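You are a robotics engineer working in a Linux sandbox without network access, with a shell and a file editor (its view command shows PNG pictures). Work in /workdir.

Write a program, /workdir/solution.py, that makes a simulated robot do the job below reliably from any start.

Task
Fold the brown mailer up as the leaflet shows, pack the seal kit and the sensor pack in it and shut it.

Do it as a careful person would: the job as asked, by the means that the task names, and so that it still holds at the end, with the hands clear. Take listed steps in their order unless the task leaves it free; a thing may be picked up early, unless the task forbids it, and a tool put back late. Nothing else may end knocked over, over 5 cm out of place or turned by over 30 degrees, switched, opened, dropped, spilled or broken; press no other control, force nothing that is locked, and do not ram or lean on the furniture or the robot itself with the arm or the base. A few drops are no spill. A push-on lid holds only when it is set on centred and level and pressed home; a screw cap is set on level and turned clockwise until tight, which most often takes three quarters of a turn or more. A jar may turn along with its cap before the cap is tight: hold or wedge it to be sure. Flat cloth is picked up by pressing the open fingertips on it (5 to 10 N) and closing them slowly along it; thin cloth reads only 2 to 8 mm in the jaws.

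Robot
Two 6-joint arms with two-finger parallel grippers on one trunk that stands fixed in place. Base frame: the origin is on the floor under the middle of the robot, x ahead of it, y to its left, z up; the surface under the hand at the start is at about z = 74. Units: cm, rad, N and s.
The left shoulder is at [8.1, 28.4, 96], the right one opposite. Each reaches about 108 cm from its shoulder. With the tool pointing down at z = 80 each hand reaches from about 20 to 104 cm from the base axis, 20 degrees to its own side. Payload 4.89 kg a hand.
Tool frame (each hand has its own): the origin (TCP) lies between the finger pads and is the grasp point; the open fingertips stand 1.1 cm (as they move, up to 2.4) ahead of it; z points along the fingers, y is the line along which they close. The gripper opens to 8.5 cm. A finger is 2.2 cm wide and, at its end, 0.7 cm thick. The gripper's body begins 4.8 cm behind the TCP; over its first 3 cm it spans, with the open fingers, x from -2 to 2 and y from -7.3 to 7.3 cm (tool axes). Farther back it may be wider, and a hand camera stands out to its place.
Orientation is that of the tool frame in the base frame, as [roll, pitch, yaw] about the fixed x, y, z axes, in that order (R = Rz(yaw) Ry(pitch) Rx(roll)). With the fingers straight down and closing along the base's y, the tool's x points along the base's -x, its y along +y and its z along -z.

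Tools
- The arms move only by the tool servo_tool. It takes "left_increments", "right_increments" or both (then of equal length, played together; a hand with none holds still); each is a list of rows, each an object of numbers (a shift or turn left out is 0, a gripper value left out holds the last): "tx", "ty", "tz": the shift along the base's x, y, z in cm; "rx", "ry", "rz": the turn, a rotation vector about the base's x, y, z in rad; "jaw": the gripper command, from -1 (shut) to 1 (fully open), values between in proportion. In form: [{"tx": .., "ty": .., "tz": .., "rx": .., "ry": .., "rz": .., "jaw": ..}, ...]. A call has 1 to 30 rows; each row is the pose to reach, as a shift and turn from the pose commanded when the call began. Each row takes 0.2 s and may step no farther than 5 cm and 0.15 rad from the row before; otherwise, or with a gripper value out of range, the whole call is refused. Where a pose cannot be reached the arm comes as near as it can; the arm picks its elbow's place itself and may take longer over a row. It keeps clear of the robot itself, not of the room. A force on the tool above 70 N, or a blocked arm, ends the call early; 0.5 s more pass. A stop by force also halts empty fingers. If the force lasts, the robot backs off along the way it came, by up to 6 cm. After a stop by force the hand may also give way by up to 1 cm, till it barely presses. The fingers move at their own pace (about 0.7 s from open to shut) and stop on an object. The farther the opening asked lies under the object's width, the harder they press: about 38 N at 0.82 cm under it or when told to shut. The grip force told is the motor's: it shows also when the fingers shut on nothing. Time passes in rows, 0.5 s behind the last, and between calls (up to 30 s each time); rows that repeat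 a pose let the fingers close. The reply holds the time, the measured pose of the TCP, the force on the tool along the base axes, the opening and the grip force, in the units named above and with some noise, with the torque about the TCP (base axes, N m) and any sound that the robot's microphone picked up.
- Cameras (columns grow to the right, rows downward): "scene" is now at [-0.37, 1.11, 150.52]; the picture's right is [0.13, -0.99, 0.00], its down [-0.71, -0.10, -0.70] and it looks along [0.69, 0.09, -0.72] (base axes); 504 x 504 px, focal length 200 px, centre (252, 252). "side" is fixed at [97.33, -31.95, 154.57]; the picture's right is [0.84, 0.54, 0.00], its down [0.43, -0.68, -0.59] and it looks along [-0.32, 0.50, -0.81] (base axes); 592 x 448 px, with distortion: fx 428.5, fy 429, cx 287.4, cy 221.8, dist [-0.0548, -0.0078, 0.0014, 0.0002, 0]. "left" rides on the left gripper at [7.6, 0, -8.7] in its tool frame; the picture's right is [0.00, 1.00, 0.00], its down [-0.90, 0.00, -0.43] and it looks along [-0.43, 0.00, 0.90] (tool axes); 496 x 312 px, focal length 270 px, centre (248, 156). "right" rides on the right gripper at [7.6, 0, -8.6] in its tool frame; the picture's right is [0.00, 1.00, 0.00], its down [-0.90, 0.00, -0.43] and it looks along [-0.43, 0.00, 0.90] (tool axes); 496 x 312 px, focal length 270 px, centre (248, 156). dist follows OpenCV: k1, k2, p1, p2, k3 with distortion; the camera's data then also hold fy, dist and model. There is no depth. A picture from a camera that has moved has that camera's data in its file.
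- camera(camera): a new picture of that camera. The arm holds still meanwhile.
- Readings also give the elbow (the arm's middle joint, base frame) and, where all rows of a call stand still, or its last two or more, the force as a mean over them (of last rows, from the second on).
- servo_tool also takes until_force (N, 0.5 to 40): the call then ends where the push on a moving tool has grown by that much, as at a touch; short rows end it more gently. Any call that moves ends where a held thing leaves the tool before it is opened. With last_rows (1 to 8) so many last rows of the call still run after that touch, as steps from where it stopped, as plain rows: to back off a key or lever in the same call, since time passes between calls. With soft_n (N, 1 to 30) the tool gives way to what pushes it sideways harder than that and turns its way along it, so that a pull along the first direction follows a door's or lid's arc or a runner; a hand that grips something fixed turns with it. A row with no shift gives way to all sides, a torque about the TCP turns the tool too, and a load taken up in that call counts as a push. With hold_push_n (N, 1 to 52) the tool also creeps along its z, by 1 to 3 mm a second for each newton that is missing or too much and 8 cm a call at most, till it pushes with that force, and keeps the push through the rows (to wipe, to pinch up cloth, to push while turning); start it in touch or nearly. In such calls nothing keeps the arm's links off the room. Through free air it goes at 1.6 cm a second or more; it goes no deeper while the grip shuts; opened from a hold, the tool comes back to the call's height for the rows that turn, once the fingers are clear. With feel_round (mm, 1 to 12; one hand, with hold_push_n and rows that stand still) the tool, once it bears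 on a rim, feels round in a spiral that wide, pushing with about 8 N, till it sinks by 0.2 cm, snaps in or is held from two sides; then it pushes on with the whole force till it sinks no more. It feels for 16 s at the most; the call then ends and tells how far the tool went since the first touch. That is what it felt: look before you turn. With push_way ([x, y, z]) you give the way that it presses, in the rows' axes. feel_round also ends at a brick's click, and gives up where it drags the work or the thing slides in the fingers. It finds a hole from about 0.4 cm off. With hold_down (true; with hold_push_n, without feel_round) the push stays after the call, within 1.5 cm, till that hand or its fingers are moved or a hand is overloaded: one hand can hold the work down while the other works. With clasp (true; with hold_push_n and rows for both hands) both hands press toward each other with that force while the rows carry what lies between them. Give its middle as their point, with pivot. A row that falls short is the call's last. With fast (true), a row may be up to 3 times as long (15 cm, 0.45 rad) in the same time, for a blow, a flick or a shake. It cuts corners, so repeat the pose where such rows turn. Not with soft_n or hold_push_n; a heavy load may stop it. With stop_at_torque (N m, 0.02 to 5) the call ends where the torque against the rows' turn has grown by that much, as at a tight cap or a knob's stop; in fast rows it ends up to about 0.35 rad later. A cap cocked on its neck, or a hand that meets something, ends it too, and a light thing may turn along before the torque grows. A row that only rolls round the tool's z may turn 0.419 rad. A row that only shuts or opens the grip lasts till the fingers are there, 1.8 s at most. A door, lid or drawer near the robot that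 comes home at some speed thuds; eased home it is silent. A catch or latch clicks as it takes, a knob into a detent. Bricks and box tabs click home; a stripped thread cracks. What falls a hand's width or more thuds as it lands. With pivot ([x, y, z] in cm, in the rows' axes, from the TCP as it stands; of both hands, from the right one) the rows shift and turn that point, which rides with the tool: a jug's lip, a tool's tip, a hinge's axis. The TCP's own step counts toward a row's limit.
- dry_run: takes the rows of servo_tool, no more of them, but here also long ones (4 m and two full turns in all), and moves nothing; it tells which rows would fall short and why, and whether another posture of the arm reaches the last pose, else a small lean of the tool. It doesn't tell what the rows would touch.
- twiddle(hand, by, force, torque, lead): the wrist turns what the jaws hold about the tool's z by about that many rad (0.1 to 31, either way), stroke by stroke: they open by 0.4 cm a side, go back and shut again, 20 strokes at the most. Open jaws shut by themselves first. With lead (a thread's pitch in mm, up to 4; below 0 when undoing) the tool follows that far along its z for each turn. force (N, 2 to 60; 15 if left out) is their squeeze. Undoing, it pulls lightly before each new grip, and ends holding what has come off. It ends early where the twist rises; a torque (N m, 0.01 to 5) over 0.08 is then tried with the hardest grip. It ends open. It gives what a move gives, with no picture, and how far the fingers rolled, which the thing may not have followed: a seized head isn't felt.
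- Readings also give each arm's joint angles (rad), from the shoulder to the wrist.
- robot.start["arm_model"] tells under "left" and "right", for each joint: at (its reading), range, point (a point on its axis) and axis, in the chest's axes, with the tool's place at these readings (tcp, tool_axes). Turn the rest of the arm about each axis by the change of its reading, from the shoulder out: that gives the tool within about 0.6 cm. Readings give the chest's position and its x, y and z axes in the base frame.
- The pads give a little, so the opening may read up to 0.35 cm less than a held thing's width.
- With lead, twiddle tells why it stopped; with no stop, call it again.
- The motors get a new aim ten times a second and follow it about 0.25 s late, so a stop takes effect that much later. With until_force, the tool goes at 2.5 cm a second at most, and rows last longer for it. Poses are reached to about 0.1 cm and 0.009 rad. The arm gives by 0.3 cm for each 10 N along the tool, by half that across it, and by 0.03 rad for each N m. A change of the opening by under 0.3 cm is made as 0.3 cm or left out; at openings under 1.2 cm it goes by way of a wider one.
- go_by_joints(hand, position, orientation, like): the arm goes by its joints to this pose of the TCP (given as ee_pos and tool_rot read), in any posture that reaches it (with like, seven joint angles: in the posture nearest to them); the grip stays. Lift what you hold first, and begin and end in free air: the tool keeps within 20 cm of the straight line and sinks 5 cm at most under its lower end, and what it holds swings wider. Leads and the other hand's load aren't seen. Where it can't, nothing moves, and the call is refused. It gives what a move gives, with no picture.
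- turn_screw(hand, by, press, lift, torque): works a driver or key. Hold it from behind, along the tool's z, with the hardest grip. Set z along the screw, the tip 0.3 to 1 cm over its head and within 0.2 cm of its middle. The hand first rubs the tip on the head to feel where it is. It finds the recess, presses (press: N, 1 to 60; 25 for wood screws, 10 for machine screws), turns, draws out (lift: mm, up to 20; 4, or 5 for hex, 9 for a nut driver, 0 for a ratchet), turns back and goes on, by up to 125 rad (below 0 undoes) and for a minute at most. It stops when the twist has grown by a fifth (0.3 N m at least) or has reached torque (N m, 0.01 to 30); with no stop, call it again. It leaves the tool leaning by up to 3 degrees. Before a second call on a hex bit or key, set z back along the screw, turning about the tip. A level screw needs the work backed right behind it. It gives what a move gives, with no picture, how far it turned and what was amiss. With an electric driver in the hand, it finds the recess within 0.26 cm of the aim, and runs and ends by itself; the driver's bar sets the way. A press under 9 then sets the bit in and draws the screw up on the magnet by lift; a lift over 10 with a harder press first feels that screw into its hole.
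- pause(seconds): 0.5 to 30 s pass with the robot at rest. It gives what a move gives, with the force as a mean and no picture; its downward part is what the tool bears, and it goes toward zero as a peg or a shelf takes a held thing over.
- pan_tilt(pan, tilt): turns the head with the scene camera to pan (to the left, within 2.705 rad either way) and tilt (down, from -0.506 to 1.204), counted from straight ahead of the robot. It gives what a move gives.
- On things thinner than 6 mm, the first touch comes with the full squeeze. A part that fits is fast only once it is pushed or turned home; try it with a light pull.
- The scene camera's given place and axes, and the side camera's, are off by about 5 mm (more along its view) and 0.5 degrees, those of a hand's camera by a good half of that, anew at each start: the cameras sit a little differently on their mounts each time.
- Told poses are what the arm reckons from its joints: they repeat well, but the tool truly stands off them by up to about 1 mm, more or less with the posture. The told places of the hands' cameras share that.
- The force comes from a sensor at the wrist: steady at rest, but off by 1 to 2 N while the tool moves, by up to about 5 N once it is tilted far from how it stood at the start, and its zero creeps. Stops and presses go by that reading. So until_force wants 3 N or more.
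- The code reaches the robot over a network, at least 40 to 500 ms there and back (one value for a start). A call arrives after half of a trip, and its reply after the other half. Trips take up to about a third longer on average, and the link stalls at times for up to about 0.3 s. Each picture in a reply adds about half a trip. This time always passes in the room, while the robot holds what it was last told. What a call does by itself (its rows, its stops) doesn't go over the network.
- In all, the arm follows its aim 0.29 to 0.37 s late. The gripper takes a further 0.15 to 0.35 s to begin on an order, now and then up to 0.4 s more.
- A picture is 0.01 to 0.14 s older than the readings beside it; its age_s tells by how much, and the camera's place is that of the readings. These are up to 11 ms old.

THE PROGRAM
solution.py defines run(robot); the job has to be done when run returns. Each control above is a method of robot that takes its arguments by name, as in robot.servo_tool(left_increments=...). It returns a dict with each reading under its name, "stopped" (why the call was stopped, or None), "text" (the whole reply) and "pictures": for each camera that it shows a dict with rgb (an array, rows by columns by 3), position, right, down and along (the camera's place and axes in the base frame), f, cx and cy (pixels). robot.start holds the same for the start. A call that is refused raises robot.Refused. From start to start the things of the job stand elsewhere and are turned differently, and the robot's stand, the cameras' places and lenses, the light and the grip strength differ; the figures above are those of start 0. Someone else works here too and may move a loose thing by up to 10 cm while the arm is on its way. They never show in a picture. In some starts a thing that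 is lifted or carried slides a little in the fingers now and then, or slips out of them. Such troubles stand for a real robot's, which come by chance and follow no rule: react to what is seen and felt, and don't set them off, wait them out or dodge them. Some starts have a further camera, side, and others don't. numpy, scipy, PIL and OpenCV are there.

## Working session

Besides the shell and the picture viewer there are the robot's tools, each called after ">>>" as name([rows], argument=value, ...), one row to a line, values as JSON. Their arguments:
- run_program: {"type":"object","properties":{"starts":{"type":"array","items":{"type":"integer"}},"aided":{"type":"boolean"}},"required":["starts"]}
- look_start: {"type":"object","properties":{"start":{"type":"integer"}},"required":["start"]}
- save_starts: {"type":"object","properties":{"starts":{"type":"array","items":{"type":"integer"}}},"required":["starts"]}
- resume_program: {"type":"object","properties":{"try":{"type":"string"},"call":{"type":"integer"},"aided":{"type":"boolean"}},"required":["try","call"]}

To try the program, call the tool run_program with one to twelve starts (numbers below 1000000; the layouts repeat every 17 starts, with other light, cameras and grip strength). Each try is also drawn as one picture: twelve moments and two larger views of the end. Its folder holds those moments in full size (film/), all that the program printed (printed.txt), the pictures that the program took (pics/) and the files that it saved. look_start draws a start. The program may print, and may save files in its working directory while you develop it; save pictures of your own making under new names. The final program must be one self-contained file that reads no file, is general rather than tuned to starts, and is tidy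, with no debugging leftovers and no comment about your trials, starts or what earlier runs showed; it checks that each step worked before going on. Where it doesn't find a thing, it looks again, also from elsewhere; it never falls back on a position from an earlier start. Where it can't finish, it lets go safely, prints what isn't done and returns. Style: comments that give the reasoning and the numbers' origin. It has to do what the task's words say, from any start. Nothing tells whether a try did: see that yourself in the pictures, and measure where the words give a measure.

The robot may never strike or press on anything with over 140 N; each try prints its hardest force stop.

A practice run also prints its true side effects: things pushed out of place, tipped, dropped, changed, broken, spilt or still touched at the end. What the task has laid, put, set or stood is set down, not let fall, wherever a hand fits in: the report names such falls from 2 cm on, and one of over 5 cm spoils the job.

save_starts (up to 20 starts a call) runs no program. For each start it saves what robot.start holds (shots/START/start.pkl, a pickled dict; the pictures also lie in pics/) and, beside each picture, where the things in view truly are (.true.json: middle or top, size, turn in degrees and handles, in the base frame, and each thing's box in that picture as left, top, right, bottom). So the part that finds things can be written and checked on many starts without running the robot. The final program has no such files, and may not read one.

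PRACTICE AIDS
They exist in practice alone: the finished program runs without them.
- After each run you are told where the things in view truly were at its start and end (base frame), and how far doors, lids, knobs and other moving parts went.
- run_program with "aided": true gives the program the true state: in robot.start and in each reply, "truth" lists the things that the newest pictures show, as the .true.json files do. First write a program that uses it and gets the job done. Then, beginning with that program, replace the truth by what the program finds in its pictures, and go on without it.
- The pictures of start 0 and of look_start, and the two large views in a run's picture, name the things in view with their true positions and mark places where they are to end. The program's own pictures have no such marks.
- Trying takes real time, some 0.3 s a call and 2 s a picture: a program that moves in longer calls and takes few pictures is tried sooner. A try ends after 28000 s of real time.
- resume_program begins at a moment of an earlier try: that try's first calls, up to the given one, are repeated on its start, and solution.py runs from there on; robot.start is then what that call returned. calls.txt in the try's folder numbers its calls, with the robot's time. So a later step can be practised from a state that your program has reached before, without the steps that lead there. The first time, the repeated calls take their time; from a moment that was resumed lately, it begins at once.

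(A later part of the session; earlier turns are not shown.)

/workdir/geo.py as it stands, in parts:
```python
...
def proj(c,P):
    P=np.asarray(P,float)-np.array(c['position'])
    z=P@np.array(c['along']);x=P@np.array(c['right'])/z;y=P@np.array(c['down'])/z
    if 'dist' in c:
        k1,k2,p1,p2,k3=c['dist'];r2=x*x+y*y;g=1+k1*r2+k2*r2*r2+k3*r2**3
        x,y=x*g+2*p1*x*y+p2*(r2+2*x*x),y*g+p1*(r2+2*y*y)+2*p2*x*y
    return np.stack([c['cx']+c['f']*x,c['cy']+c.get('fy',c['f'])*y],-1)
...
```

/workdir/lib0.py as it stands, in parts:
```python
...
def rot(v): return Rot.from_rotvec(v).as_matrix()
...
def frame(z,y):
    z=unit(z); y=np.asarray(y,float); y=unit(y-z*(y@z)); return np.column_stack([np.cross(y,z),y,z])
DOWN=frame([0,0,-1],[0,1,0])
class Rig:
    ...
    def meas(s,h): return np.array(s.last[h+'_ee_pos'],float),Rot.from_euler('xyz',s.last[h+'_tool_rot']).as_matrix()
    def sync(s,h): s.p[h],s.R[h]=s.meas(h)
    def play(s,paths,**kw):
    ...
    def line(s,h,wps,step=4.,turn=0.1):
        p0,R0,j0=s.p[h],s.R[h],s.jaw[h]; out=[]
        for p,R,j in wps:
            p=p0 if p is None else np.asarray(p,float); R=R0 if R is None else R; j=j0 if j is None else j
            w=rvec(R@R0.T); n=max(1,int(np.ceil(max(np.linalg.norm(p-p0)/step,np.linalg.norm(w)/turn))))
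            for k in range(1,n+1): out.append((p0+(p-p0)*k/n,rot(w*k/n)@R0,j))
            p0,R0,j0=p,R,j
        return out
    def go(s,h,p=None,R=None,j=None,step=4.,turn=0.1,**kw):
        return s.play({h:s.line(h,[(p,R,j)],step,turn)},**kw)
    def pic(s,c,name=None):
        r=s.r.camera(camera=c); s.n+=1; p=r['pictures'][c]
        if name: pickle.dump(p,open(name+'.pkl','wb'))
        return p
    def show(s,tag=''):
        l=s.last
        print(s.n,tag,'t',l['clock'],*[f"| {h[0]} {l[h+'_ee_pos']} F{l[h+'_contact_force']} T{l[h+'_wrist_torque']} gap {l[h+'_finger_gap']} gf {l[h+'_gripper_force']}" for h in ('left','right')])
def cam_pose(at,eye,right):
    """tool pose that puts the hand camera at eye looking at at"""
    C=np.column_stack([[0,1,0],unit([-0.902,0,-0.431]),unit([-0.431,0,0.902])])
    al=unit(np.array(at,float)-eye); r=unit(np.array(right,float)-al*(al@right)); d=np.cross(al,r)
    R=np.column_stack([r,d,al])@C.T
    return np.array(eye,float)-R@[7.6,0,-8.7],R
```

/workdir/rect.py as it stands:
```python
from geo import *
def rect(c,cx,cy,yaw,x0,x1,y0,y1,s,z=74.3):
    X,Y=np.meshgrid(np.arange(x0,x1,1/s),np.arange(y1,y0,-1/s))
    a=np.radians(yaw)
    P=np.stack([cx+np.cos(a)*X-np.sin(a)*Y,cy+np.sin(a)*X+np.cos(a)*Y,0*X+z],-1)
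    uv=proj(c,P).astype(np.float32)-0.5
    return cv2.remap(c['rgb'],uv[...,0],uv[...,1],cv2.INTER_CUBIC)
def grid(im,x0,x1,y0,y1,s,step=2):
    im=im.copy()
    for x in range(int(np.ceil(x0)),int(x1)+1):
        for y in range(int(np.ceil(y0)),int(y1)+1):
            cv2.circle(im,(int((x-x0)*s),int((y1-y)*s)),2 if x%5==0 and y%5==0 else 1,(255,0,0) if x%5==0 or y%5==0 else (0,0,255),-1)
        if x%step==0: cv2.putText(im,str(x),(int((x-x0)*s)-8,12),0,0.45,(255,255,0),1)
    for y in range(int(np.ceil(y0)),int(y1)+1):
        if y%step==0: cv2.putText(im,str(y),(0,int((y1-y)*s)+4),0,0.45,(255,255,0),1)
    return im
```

View /workdir/my/top.png

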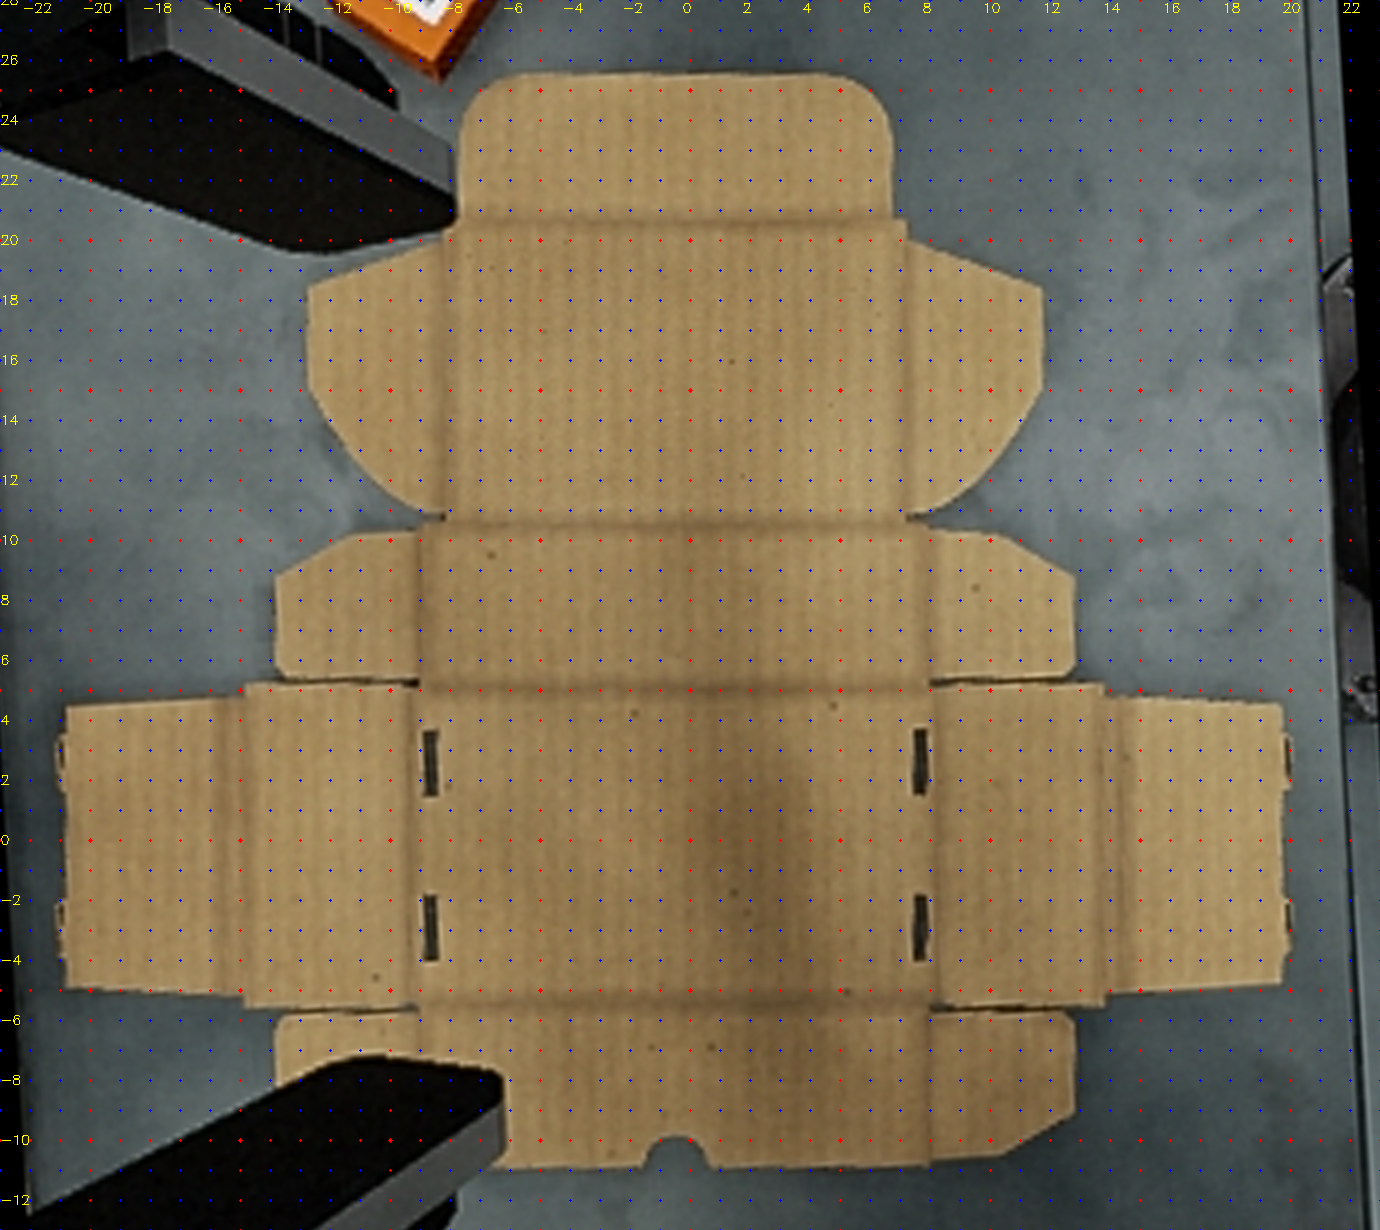

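View /workdir/my/top2.png

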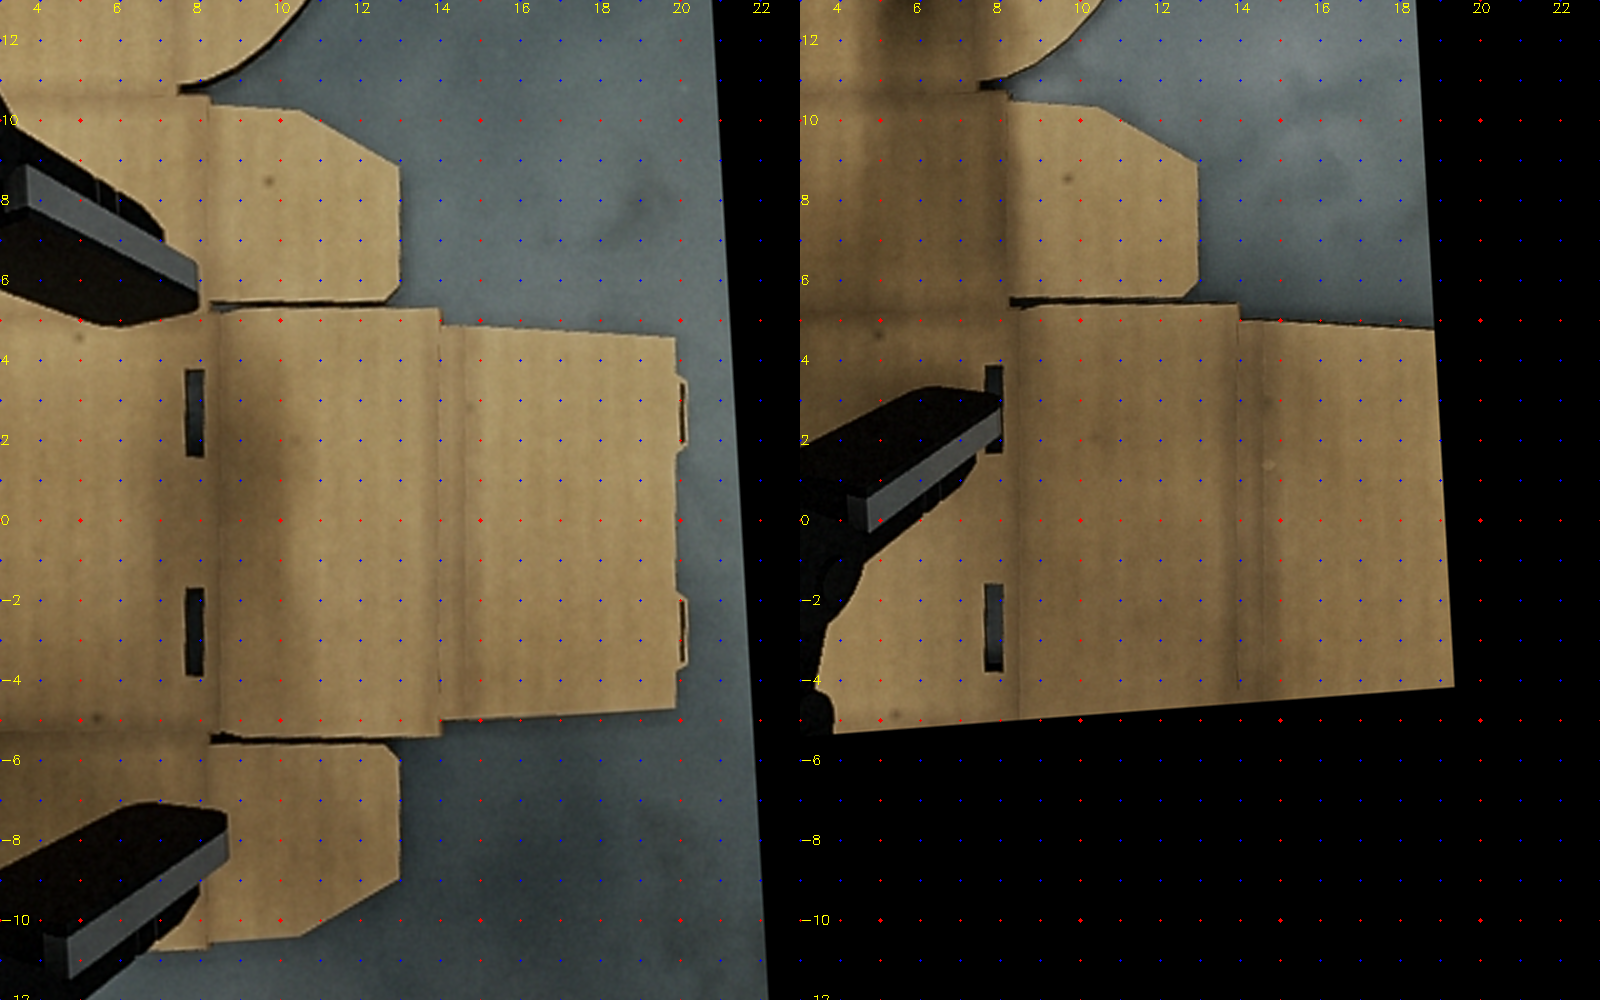

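```bash
cd /workdir; cat lib0.py > solution.py; cat >> solution.py <<'EOF'
def run(robot):
    g=Rig(robot)
    P=np.array([62,12,96.])
    for tag,R in (('a',frame([0,0,-1],[1,0,0])),('b',DOWN)):
        g.go('left',P,R)
        for near,(dz,d) in enumerate(((1,17),(12,36))):
            p,Rr=cam_pose(P+[0,0,dz],P+[0,-d,dz],np.array([0,0,-1.]) if near else np.array([-1,0,0.]))
            if near: p,Rr=cam_pose(P+[0,0,dz],P+[0,-d,dz],np.array([-1,0,0.]))
            g.go('right',p,Rr); g.show()
            for j in ((1,0,-0.5,-1) if tag=='a' and not near else (-1,)):
                g.play({'left':[(P,R,j)]*5}); g.show()
                c=g.pic('right'); c['hand']=g.meas('left'); pickle.dump(c,open(f'g{tag}{near}_{j}.pkl','wb'))
EOF
```

```text
(no output)
```

>>> run_program(starts=[0], aided=true)

```text
start 0: the program ran to its end; ended at 43 s after 20 calls; force stops 0; side effects: none; picture: runs/003_start0/film.png
truly, at the start (base frame, cm): brown mailer middle [72.9, 17.4, 74.1], turned 177.0 degrees; seal kit middle [66.8, 38.9, 74.8], turned 111.0 degrees; brown mailer inside top [72.9, 17.0, 74.3], turned 177.0 degrees; sensor pack middle [78.9, -12.9, 74.8], turned 53.0 degrees; brown mailer right front ear middle [62.5, 25.8, 74.1], turned to -0.0 degrees (shut 90.0, open 0.0); brown mailer front wall middle [73.3, 25.4, 74.1], turned to 0.0 degrees (shut 90.0, open 0.0); brown mailer right lid wing middle [62.4, 2.0, 74.1], turned to 0.0 degrees (shut 90.0, open 0.0); brown mailer right outer wall middle [61.3, 18.0, 74.1], turned to -0.0 degrees (shut 90.0, open 0.0); brown mailer tuck flap middle [71.7, -5.9, 74.1], turned to -0.0 degrees (shut 90.0, open 0.0); brown mailer right wall top middle [58.2, 18.2, 74.1], turned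 to 0.0 degrees (shut 90.0, open 0.0); brown mailer right inner wall middle [55.2, 18.3, 74.1], turned to 0.0 degrees (shut 90.0, open 0.0); brown mailer left front ear middle [84.0, 24.8, 74.1], turned to -0.0 degrees (shut 90.0, open 0.0); brown mailer lid middle [72.1, 1.6, 74.1], turned to -0.0 degrees (shut 90.0, open 0.0); brown mailer right back ear middle [61.7, 10.1, 74.1], turned to 0.0 degrees (shut 90.0, open 0.0); brown mailer left outer wall middle [84.5, 16.9, 74.1], turned to -0.0 degrees (shut 90.0, open 0.0); brown mailer back wall middle [72.5, 9.4, 74.1], turned to -0.0 degrees (shut 90.0, open 0.0)
truly, at the end (base frame, cm): brown mailer middle [72.9, 17.4, 74.1], turned 177.0 degrees; seal kit middle [66.8, 38.9, 74.8], turned 111.0 degrees; brown mailer inside top [72.9, 17.0, 74.3], turned 177.0 degrees; sensor pack middle [78.9, -12.9, 74.8], turned 53.0 degrees; brown mailer right back ear middle [61.7, 10.1, 74.1], turned to 0.0 degrees (shut 90.0, open 0.0); brown mailer right outer wall middle [61.3, 18.0, 74.1], turned to -0.0 degrees (shut 90.0, open 0.0); brown mailer right wall top middle [58.2, 18.2, 74.1], turned to 0.0 degrees (shut 90.0, open 0.0); brown mailer right inner wall middle [55.2, 18.3, 74.1], turned to 0.0 degrees (shut 90.0, open 0.0); brown mailer right lid wing middle [62.4, 2.0, 74.1], turned to 0.0 degrees (shut 90.0, open 0.0); brown mailer back wall middle [72.5, 9.4, 74.1], turned to -0.0 degrees (shut 90.0, open 0.0); brown mailer right front ear middle [62.5, 25.8, 74.1], turned to -0.0 degrees (shut 90.0, open 0.0); brown mailer lid middle [72.1, 1.6, 74.1], turned to -0.0 degrees (shut 90.0, open 0.0); brown mailer front wall middle [73.3, 25.4, 74.1], turned to 0.0 degrees (shut 90.0, open 0.0); brown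 mailer tuck flap middle [71.7, -5.9, 74.1], turned to -0.0 degrees (shut 90.0, open 0.0); brown mailer left back ear middle [83.3, 9.1, 74.1], turned to 0.0 degrees (shut 90.0, open 0.0); brown mailer left lid wing middle [81.8, 1.1, 74.1], turned to 0.0 degrees (shut 90.0, open 0.0)
truly, parts that move: brown mailer right front ear turns from 90 (shut) to 0 (open) degrees: -0 at the start, -0 to -0 on the way, -0 at the end; brown mailer front wall turns from 90 (shut) to 0 (open) degrees: 0 at the start, 0 to 0 on the way, 0 at the end; brown mailer right lid wing turns from 90 (shut) to 0 (open) degrees: 0 at the start, 0 to 0 on the way, 0 at the end; brown mailer right outer wall turns from 90 (shut) to 0 (open) degrees: -0 at the start, -0 to -0 on the way, -0 at the end; brown mailer tuck flap turns from 90 (shut) to 0 (open) degrees: -0 at the start, -0 to -0 on the way, -0 at the end; brown mailer right wall top turns from 90 (shut) to 0 (open) degrees: 0 at the start, 0 to 0 on the way, 0 at the end; brown mailer right inner wall turns from 90 (shut) to 0 (open) degrees: 0 at the start, 0 to 0 on the way, 0 at the end; brown mailer left front ear turns from 90 (shut) to 0 (open) degrees: -0 at the start, -0 to -0 on the way, -0 at the end
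2  t 9.2 | l [61.98, 12.04, 95.96] F[0.4, -0.9, 0.4] T[0.11, 0.05, 0.01] gap 8.51 gf 0.0 | r [61.96, 6.13, 100.13] F[-0.1, -0.6, -0.4] T[0.0, 0.06, -0.03] gap 8.51 gf 0.1
3  t 11.4 | l [61.98, 12.04, 95.96] F[0.6, -0.9, 0.2] T[0.11, 0.07, 0.01] gap 8.51 gf 0.0 | r [61.97, 6.12, 100.13] F[-0.1, -0.4, -0.2] T[-0.04, 0.07, -0.03] gap 8.51 gf 0.1
5  t 14.9 | l [61.98, 12.04, 95.96] F[0.8, -0.7, 0.2] T[0.08, 0.11, 0.02] gap 4.29 gf 0.0 | r [61.97, 6.12, 100.13] F[-0.1, -0.3, 0.0] T[-0.07, 0.07, -0.02] gap 8.51 gf 0.0
7  t 18.3 | l [61.98, 12.04, 95.96] F[0.3, -0.9, 0.6] T[0.11, 0.05, 0.01] gap 2.08 gf 0.0 | r [61.97, 6.12, 100.13] F[0.2, -0.7, -0.4] T[0.0, 0.08, 0.01] gap 8.51 gf 0.0
9  t 21.6 | l [61.98, 12.04, 95.96] F[0.6, -0.6, 0.2] T[0.06, 0.09, 0.01] gap 0.0 gf 30.6 | r [61.97, 6.12, 100.13] F[-0.1, -0.6, -0.4] T[-0.01, 0.07, -0.03] gap 8.51 gf 0.0
11  t 24.7 | l [61.98, 12.03, 95.97] F[0.2, -1.1, 0.6] T[0.14, 0.02, 0.01] gap 0.0 gf 30.0 | r [61.97, -12.88, 111.16] F[0.0, -0.6, -0.2] T[-0.04, 0.09, -0.02] gap 8.51 gf 0.0
12  t 27.0 | l [61.98, 12.04, 95.96] F[0.3, -1.0, 0.6] T[0.14, 0.03, 0.01] gap 0.0 gf 30.3 | r [61.98, -12.86, 111.14] F[-0.2, -0.3, -0.5] T[-0.02, 0.08, -0.04] gap 8.51 gf 0.1
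15  t 34.5 | l [61.97, 12.06, 95.95] F[0.0, 0.5, 0.3] T[-0.07, 0.0, 0.0] gap 0.0 gf 30.6 | r [61.97, 6.14, 100.13] F[-0.1, -0.4, 0.1] T[-0.08, 0.07, -0.02] gap 8.51 gf 0.1
16  t 36.7 | l [61.97, 12.03, 95.95] F[-0.4, 0.2, 0.6] T[-0.03, -0.05, 0.0] gap 0.0 gf 30.1 | r [61.97, 6.13, 100.13] F[-0.1, -0.3, 0.0] T[-0.08, 0.07, -0.01] gap 8.51 gf 0.0
18  t 40.0 | l [61.98, 12.02, 95.95] F[-0.2, 0.4, 0.0] T[-0.05, -0.04, -0.01] gap 0.0 gf 30.0 | r [61.93, -12.86, 111.1] F[0.1, 0.1, 0.0] T[-0.11, 0.1, -0.01] gap 8.51 gf 0.1
19  t 42.2 | l [61.98, 12.03, 95.95] F[-0.2, 0.3, 0.3] T[-0.02, -0.03, -0.01] gap 0.0 gf 30.0 | r [61.94, -12.85, 111.07] F[0.0, 0.3, 0.0] T[-0.1, 0.09, -0.02] gap 8.51 gf 0.1
```

```bash
cd /workdir; cat > gview.py <<'EOF'
from rect import *
def view(n,ax,b,off=0):
    c=pickle.load(open('runs/003_start0/'+n+'.pkl','rb')); p,R=c['hand']
    x0,x1,y0,y1,s=b
    X,Y=np.meshgrid(np.arange(x0,x1,1/s),np.arange(y1,y0,-1/s))
    P=p+X[...,None]*R[:,ax]-Y[...,None]*R[:,2]+np.array([0,-off,0])
    uv=proj(c,P).astype(np.float32)-0.5
    im=(255*(c['rgb']/255.)**0.55).astype(np.uint8)
    return grid(cv2.remap(im,uv[...,0],uv[...,1],cv2.INTER_CUBIC),*b)
b=(-8,8,-4,10,38)
A=[view(f'ga0_{j}',1,b,1.1) for j in (1,0,-0.5,-1)]+[view('gb0_-1',0,b,0.5)]
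A.append(0*A[0])
cv2.imwrite('my/g1.png',np.vstack([np.hstack(A[:3]),np.hstack(A[3:])])[:,:,::-1])
b=(-14,14,-4,32,24)
cv2.imwrite('my/g2.png',np.hstack([view('ga1_-1',1,b),view('gb1_-1',0,b)])[:,:,::-1])
EOF
python3 gview.py
```

```text
(no output)
```

View /workdir/my/g1.png

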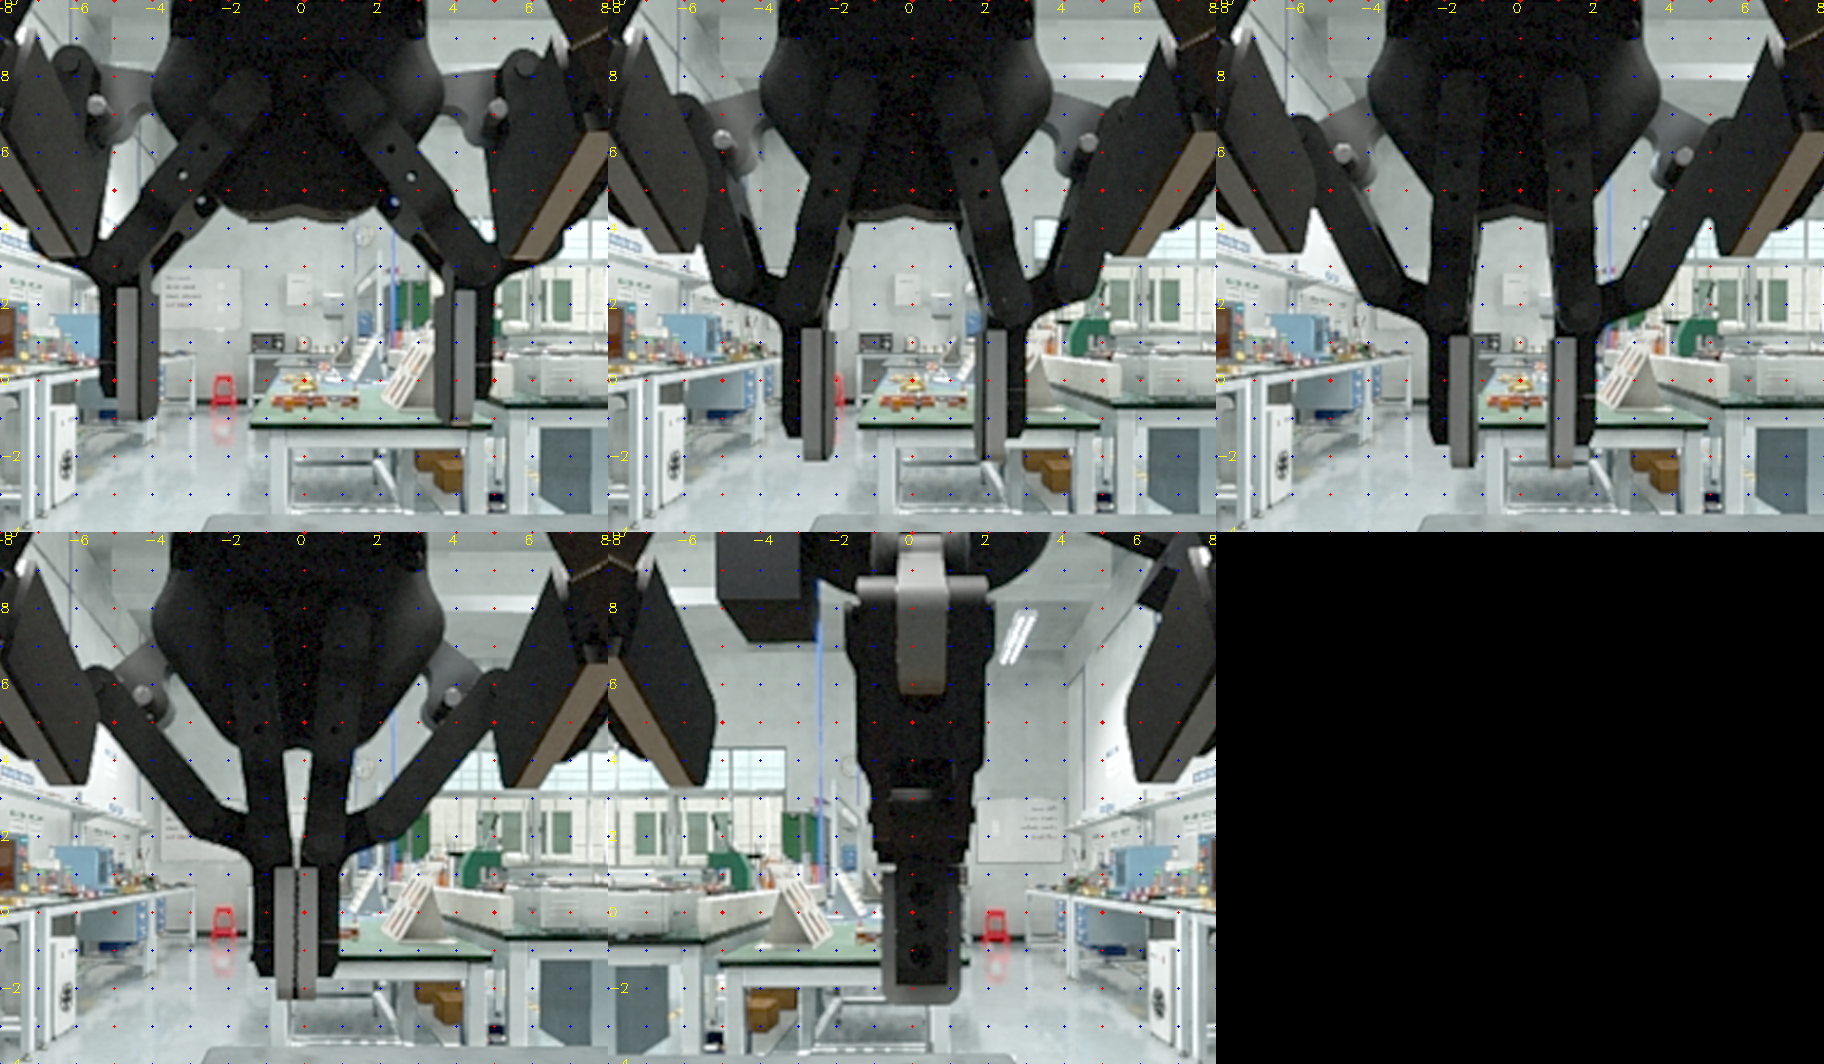

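View /workdir/my/g2.png

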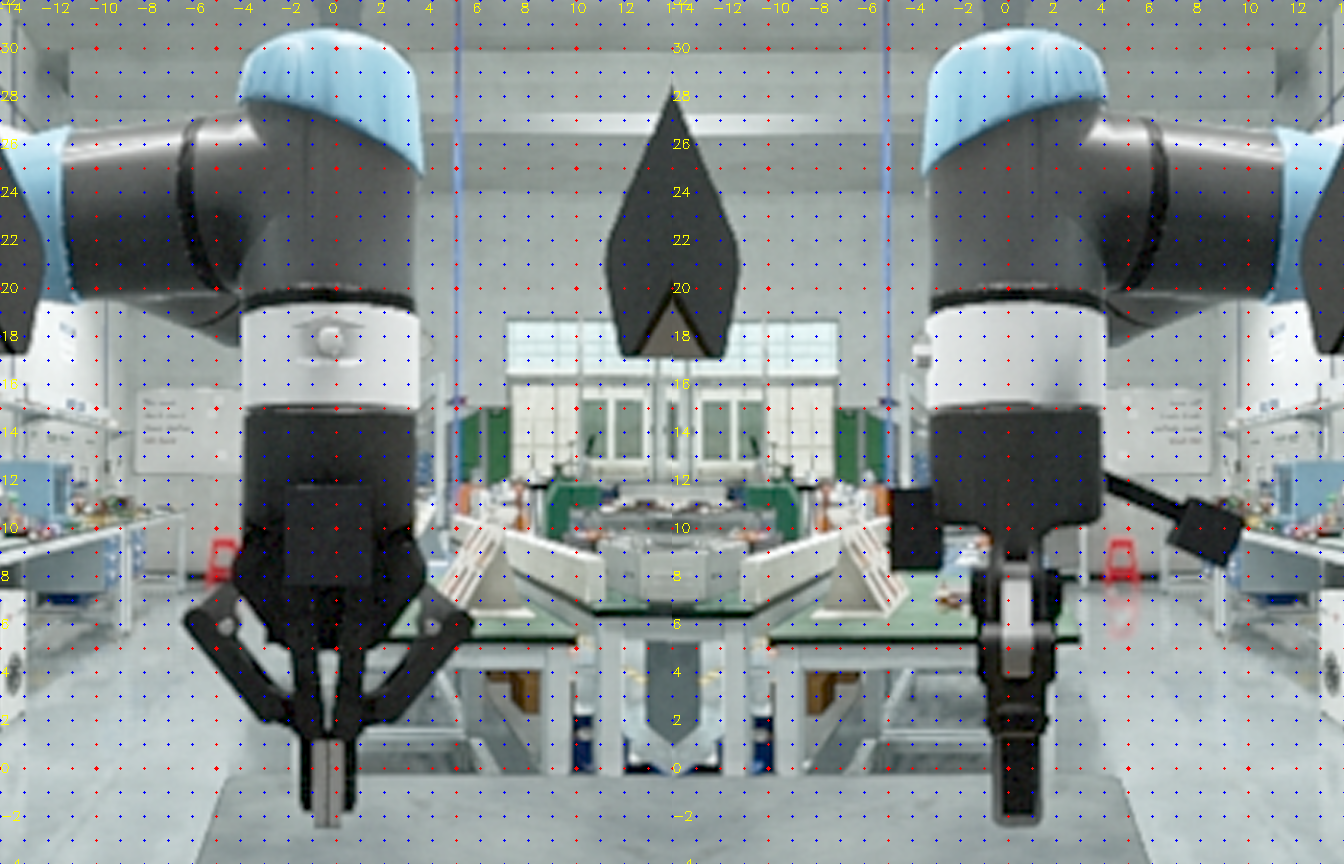

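```bash
cd /workdir; cat >> lib0.py <<'EOF'
def Rz(a): return rot([0,0,np.radians(a)])
def Rx(a): return rot([np.radians(a),0,0])
def Ry(a): return rot([0,np.radians(a),0])
def tipz(j):
    # how far the fingertips stand ahead of the TCP
    gap=(j+1)*4.25
    return float(np.interp(gap,[0,2.1,4.3,6.4,8.5],[2.4,2.37,2.15,1.75,1.1]))
SHORT={'front wall':'F','back wall':'B','lid':'Lid','tuck flap':'T'}
for a_,b_ in (('left','l'),('right','r')):
    SHORT.update({a_+' front ear':b_+'fe',a_+' back ear':b_+'be',a_+' outer wall':b_+'O',a_+' wall top':b_+'W',a_+' inner wall':b_+'I',a_+' lid wing':b_+'G'})
def state(reply):
    out={}
    for t in reply.get('truth',[]):
        n=t['name']
        if n=='brown mailer': out['M']=(t['centre'],t['yaw'],t['tilt'])
        elif 'now' in t: out[SHORT[n[13:]]]=t['now']
    return out
def fmt(reply):
    s=state(reply); o=['F','B','Lid','T','lG','rG','lfe','lbe','lO','lW','lI','rfe','rbe','rO','rW','rI']
    return str(s.get('M'))+' '+' '.join(f'{k}{s[k]:.0f}' for k in o if k in s and abs(s[k])>=0.5)+(' ?'+','.join(k for k in o if k not in s) if any(k not in s for k in o) else '')
EOF
cat lib0.py > solution.py; cat >> solution.py <<'EOF'
def run(robot):
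    g=Rig(robot)
    print(fmt(robot.start))
    c,yaw,_=state(robot.start)['M']; M=Rz(yaw); O=np.array([c[0],c[1],74.])
    def pose(p,R,j,off=(0,0)): return (O+M@(np.array(p,float)-R@[off[0],off[1],tipz(j)]),M@R,j)
    def log(t): 
        l=g.last
        print(t,l['stopped'] or '',*[f"{h[0]} {((g.meas(h)[0]+g.meas(h)[1]@[0,0,tipz(l[h+'_finger_gap']/4.25-1)]-O)@M).round(2)} F{(np.array(l[h+'_contact_force'])@M).round(1)}" for h in ('left','right')],fmt(l))
    # tool frames in mailer axes: closing along Y / X
    RL=Ry(-35)@frame([0,0,-1],[0,-1,0])
    print(RL)
    g.play({'left':g.line('left',[pose([-5,0,8],RL,-1),pose([-5,0,2],RL,-1)])}); log('over')
    g.go('left',pose([-5,0,0],RL,-1)[0],step=0.2,until_force=5); log('touch')
    g.play({'left':[(g.p['left'],g.R['left'],-1)]*4},hold_push_n=20,push_way=[0,0,-1],hold_down=True); log('hold'); print(g.last['text'][:300])
    RR=frame([0,0,-1],[0,1,0])
    g.play({'right':g.line('right',[pose([5,-12.5,8],RR,-1),pose([5,-12.5,1],RR,-1)])}); log('over')
    g.go('right',pose([5,-12.5,-0.6],RR,-1)[0],step=0.1,until_force=3); log('touch')
    z=g.meas('right')[0][2]; 
    p=g.p['right'].copy(); p[2]=z+0.08
    g.go('right',p); log('up')
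    g.go('right',p+M@[0,1.6,0],step=0.1,until_force=4); log('edge')
    for k in range(4):
        p=g.p['right']
        g.play({'right':[(p+[0,0,0.1*i],g.R['right'],-1) for i in range(1,9)]},hold_push_n=5,push_way=list(M@[0,1,0])); g.sync('right'); log('lift')
    g.last=robot.camera(camera='side'); log('pic')
EOF
```

```text
(no output)
```

>>> run_program(starts=[3], aided=true)

```text
start 3: the program crashed; ended at 33 s after 12 calls; force stops 0; side effects: spares box is still touched; picture: runs/004_start3/film.png
truly, at the start (base frame, cm): brown mailer middle [62.1, -1.8, 74.1], turned -99.0 degrees; seal kit middle [66.8, 29.9, 74.8], turned -10.0 degrees; brown mailer inside top [62.5, -1.9, 74.3], turned -99.0 degrees; sensor pack middle [63.5, -27.0, 74.8], turned -110.0 degrees; brown mailer right inner wall middle [59.4, -19.3, 74.1], turned to 0.0 degrees (shut 90.0, open 0.0); brown mailer right wall top middle [59.9, -16.3, 74.1], turned to 0.0 degrees (shut 90.0, open 0.0); brown mailer right front ear middle [52.7, -11.3, 74.1], turned to -0.0 degrees (shut 90.0, open 0.0); brown mailer right outer wall middle [60.3, -13.3, 74.1], turned to -0.0 degrees (shut 90.0, open 0.0); brown mailer left inner wall middle [64.8, 15.7, 74.1], turned to 0.0 degrees (shut 90.0, open 0.0); brown mailer left wall top middle [64.3, 12.7, 74.1], turned to 0.0 degrees (shut 90.0, open 0.0); brown mailer right back ear middle [68.2, -13.7, 74.1], turned to 0.0 degrees (shut 90.0, open 0.0); brown mailer left front ear middle [56.0, 10.0, 74.1], turned to -0.0 degrees (shut 90.0, open 0.0); brown mailer left outer wall middle [63.8, 9.7, 74.1], turned to -0.0 degrees (shut 90.0, open 0.0); brown mailer front wall middle [54.2, -0.6, 74.1],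 turned to 0.0 degrees (shut 90.0, open 0.0); brown mailer right lid wing middle [76.4, -13.8, 74.1], turned to 0.0 degrees (shut 90.0, open 0.0); brown mailer left back ear middle [71.5, 7.6, 74.1], turned to 0.0 degrees (shut 90.0, open 0.0)
truly, at the end (base frame, cm): brown mailer middle [62.1, -1.8, 74.1], turned -99.0 degrees; seal kit middle [66.8, 29.9, 74.8], turned -10.0 degrees; brown mailer inside top [62.5, -1.9, 74.3], turned -99.0 degrees; sensor pack middle [63.5, -27.0, 74.8], turned -110.0 degrees; brown mailer left outer wall middle [63.9, 9.6, 74.2], turned to 0.0 degrees (shut 90.0, open 0.0); brown mailer front wall middle [54.2, -0.6, 74.1], turned to 0.0 degrees (shut 90.0, open 0.0); brown mailer right front ear middle [52.7, -11.3, 74.2], turned to 0.0 degrees (shut 90.0, open 0.0); brown mailer left wall top middle [64.4, 12.7, 74.2], turned to -0.0 degrees (shut 90.0, open 0.0); brown mailer left front ear middle [56.0, 10.0, 74.2], turned to 0.0 degrees (shut 90.0, open 0.0); brown mailer left back ear middle [71.5, 7.6, 74.2], turned to 0.0 degrees (shut 90.0, open 0.0); brown mailer back wall middle [70.0, -3.0, 74.1], turned to 0.0 degrees (shut 90.0, open 0.0); brown mailer left inner wall middle [64.8, 15.7, 74.2], turned to -0.0 degrees (shut 90.0, open 0.0); brown mailer right outer wall middle [60.3, -13.3, 74.1], turned to -0.0 degrees (shut 90.0, open 0.0); brown mailer right wall top middle [59.9, -16.3, 74.2], turned to -0.0 degrees (shut 90.0, open 0.0); brown mailer right inner wall middle [59.4, -19.3, 74.1], turned to -0.0 degrees (shut 90.0, open 0.0); brown mailer left lid wing middle [79.3, 5.3, 74.2], turned to 0.0 degrees (shut 90.0, open 0.0)
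truly, parts that move: brown mailer right inner wall turns from 90 (shut) to 0 (open) degrees: 0 at the start, 0 to 0 on the way, -0 at the end; brown mailer right wall top turns from 90 (shut) to 0 (open) degrees: 0 at the start, 0 to 0 on the way, -0 at the end; brown mailer right front ear turns from 90 (shut) to 0 (open) degrees: -0 at the start, -0 to -0 on the way, 0 at the end; brown mailer right outer wall turns from 90 (shut) to 0 (open) degrees: -0 at the start, -0 to -0 on the way, -0 at the end; brown mailer left inner wall turns from 90 (shut) to 0 (open) degrees: 0 at the start, 0 to 0 on the way, -0 at the end; brown mailer left wall top turns from 90 (shut) to 0 (open) degrees: 0 at the start, 0 to 0 on the way, -0 at the end; brown mailer right back ear turns from 90 (shut) to 0 (open) degrees: 0 at the start, 0 to 0 on the way, 0 at the end; brown mailer left front ear turns from 90 (shut) to 0 (open) degrees: -0 at the start, -0 to -0 on the way, 0 at the end
 the force on the tool changed by as much as was asked; the commanded pose now lies on the row's line, as far along as the tool got
touch stopped in row 14 (right hand): the force on the tool changed by as much as was asked; the commanded pose now lies on the row's line, as far along as the tool got l [-4.99 -0.03  0.85] F[ 0.2 -4.  20.3] r [  4.96 -12.57   0.  ] F[0.1 0.  1. ] ([62.1, -1.8, 74.1], -99.0, 0)  ?T,rG,rbe,rI
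up  l [-4.99 -0.03  0.85] F[ 0.3 -3.9 19.9] r [ 4.950e+00 -1.257e+01  1.000e-02] F[ 0.1 -0.4  0.9] ([62.1, -1.8, 74.1], -99.0, 0)  ?T,rG,rbe,rI
STOP stopped in row 16 (right hand): the force on the tool changed by as much as was asked; the commanded pose now lies on the row's line, as far along as the tool got
edge stopped in row 16 (right hand): the force on the tool changed by as much as was asked; the commanded pose now lies on the row's line, as far along as the tool got l [-4.99 -0.03  0.85] F[ 0.4 -3.8 20. ] r [  4.98 -11.15   0.22] F[-0.3  0.6  3.2] ([62.1, -1.8, 74.1], -99.0, 0)  ?Lid,T,rG,rbe
lift  l [-5.   -0.02  0.85] F[ 0.5 -3.6 20.1] r [  4.96 -10.63   0.85] F[ 0.2 -1.  -0.4] ([62.1, -1.8, 74.1], -99.0, 0)  ?Lid,T,rG,rbe
lift  l [-5.   -0.02  0.85] F[ 0.3 -3.5 20. ] r [  5.03 -10.11   1.67] F[-0.1 -0.1 -0.3] ([62.1, -1.8, 74.1], -99.0, 0)  ?Lid,T,rG,rbe
lift  l [-5.   -0.02  0.85] F[ 0.5 -3.7 20.1] r [ 5.   -9.4   2.46] F[ 0.3 -1.4  0.5] ([62.1, -1.8, 74.1], -99.0, 0)  ?Lid,T,rG,rbe
lift  l [-5.   -0.02  0.85] F[ 0.5 -3.7 20. ] r [ 4.96 -8.63  3.17] F[ 0.1 -0.8  0. ] ([62.1, -1.8, 74.1], -99.0, 0)  ?Lid,T,rG,rbe
Traceback (most recent call last):
  File "solution.py", line 101, in run
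    g.last=robot.camera(camera='side'); log('pic')
                                        ~~~^^^^^^^
  File "solution.py", line 84, in log
    print(t,l['stopped'] or '',*[f"{h[0]} {((g.meas(h)[0]+g.meas(h)[1]@[0,0,tipz(l[h+'_finger_gap']/4.25-1)]-O)@M).round(2)} F{(np.array(l[h+'_contact_force'])@M).round(1)}" for h in ('left','right')],fmt(l))
                                             ~~~~~~^^^
  File "solution.py", line 14, in meas
    def meas(s,h): return np.array(s.last[h+'_ee_pos'],float),Rot.from_euler('xyz',s.last[h+'_tool_rot']).as_matrix()
                                   ~~~~~~^^^^^^^^^^^^^
KeyError: 'left_ee_pos'
```

```bash
cd /workdir; head -c 2500 runs/004_start3/printed.txt
```

```text
([62.1, -1.8, 74.1], -99.0, 0)  ?B,Lid,T,lG
[[ 0.81915204  0.          0.57357644]
 [ 0.         -1.          0.        ]
 [ 0.57357644  0.         -0.81915204]]
over  l [-4.99 -0.01  2.02] F[1.  0.9 0.4] r [22.76 -7.55 25.39] F[ 0.1 -0.1  0.3] ([62.1, -1.8, 74.1], -99.0, 0)  ?T,rG,rW,rI
STOP stopped in row 9 (left hand): the force on the tool changed by as much as was asked; the commanded pose now lies on the row's line, as far along as the tool got
touch stopped in row 9 (left hand): the force on the tool changed by as much as was asked; the commanded pose now lies on the row's line, as far along as the tool got l [-4.99 -0.02  0.92] F[0.2 1.1 1.6] r [22.75 -7.55 25.39] F[-0.1 -0.2 -0.2] ([62.1, -1.8, 74.1], -99.0, 0)  ?T,rG,rW,rI
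hold  l [-5.   -0.04  0.85] F[ 0.3 -4.  19.5] r [22.76 -7.6  25.42] F[ 0.  -0.3  0.1] ([62.1, -1.8, 74.1], -99.0, 0)  ?T,rG,rW,rI
clock: 8.7
left_ee_pos: [63.06, 4.51, 76.81]
left_tool_rot: [-3.14, -0.616, -1.728]
left_contact_force: [-4.0, 0.3, 19.5]
left_mean force: [-2.96, 0.48, 15.64]
left_still pressing with: 20
left_wrist_torque: [0.09, 0.17, -0.06]
left_finger_gap: 0.0
left_gripper_force: 28.8
left_joint angles: [0.168,
over  l [-4.99 -0.04  0.85] F[ 0.6 -3.6 19.7] r [  4.99 -12.55   0.98] F[ 0.2 -0.3 -0.2] ([62.1, -1.8, 74.1], -99.0, 0)  ?T,rG,rbe,rI
STOP stopped in row 14 (right hand): the force on the tool changed by as much as was asked; the commanded pose now lies on the row's line, as far along as the tool got
touch stopped in row 14 (right hand): the force on the tool changed by as much as was asked; the commanded pose now lies on the row's line, as far along as the tool got l [-4.99 -0.03  0.85] F[ 0.2 -4.  20.3] r [  4.96 -12.57   0.  ] F[0.1 0.  1. ] ([62.1, -1.8, 74.1], -99.0, 0)  ?T,rG,rbe,rI
up  l [-4.99 -0.03  0.85] F[ 0.3 -3.9 19.9] r [ 4.950e+00 -1.257e+01  1.000e-02] F[ 0.1 -0.4  0.9] ([62.1, -1.8, 74.1], -99.0, 0)  ?T,rG,rbe,rI
STOP stopped in row 16 (right hand): the force on the tool changed by as much as was asked; the commanded pose now lies on the row's line, as far along as the tool got
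edge stopped in row 16 (right hand): the force on the tool changed by as much as was asked; the commanded pose now lies on the row's line, as far along as the tool got l [-4.99 -0.03  0.85] F[ 0.4 -3.8 20. ] r [  4.98 -11.15   0.22] F[-0.3  0.6  3.2] ([62.1, -1.8, 74.1], -99.0, 0)  ?Lid,T,rG,rbe
lift  l [-5.   -0.02  0.85] F[ 0.5 -3.6 20.1] r [  4.96 -10.63   0.85] F[ 0.2 -1.  -0.4] ([62.1, -1.8, 74.1], -99.0, 0)  
```

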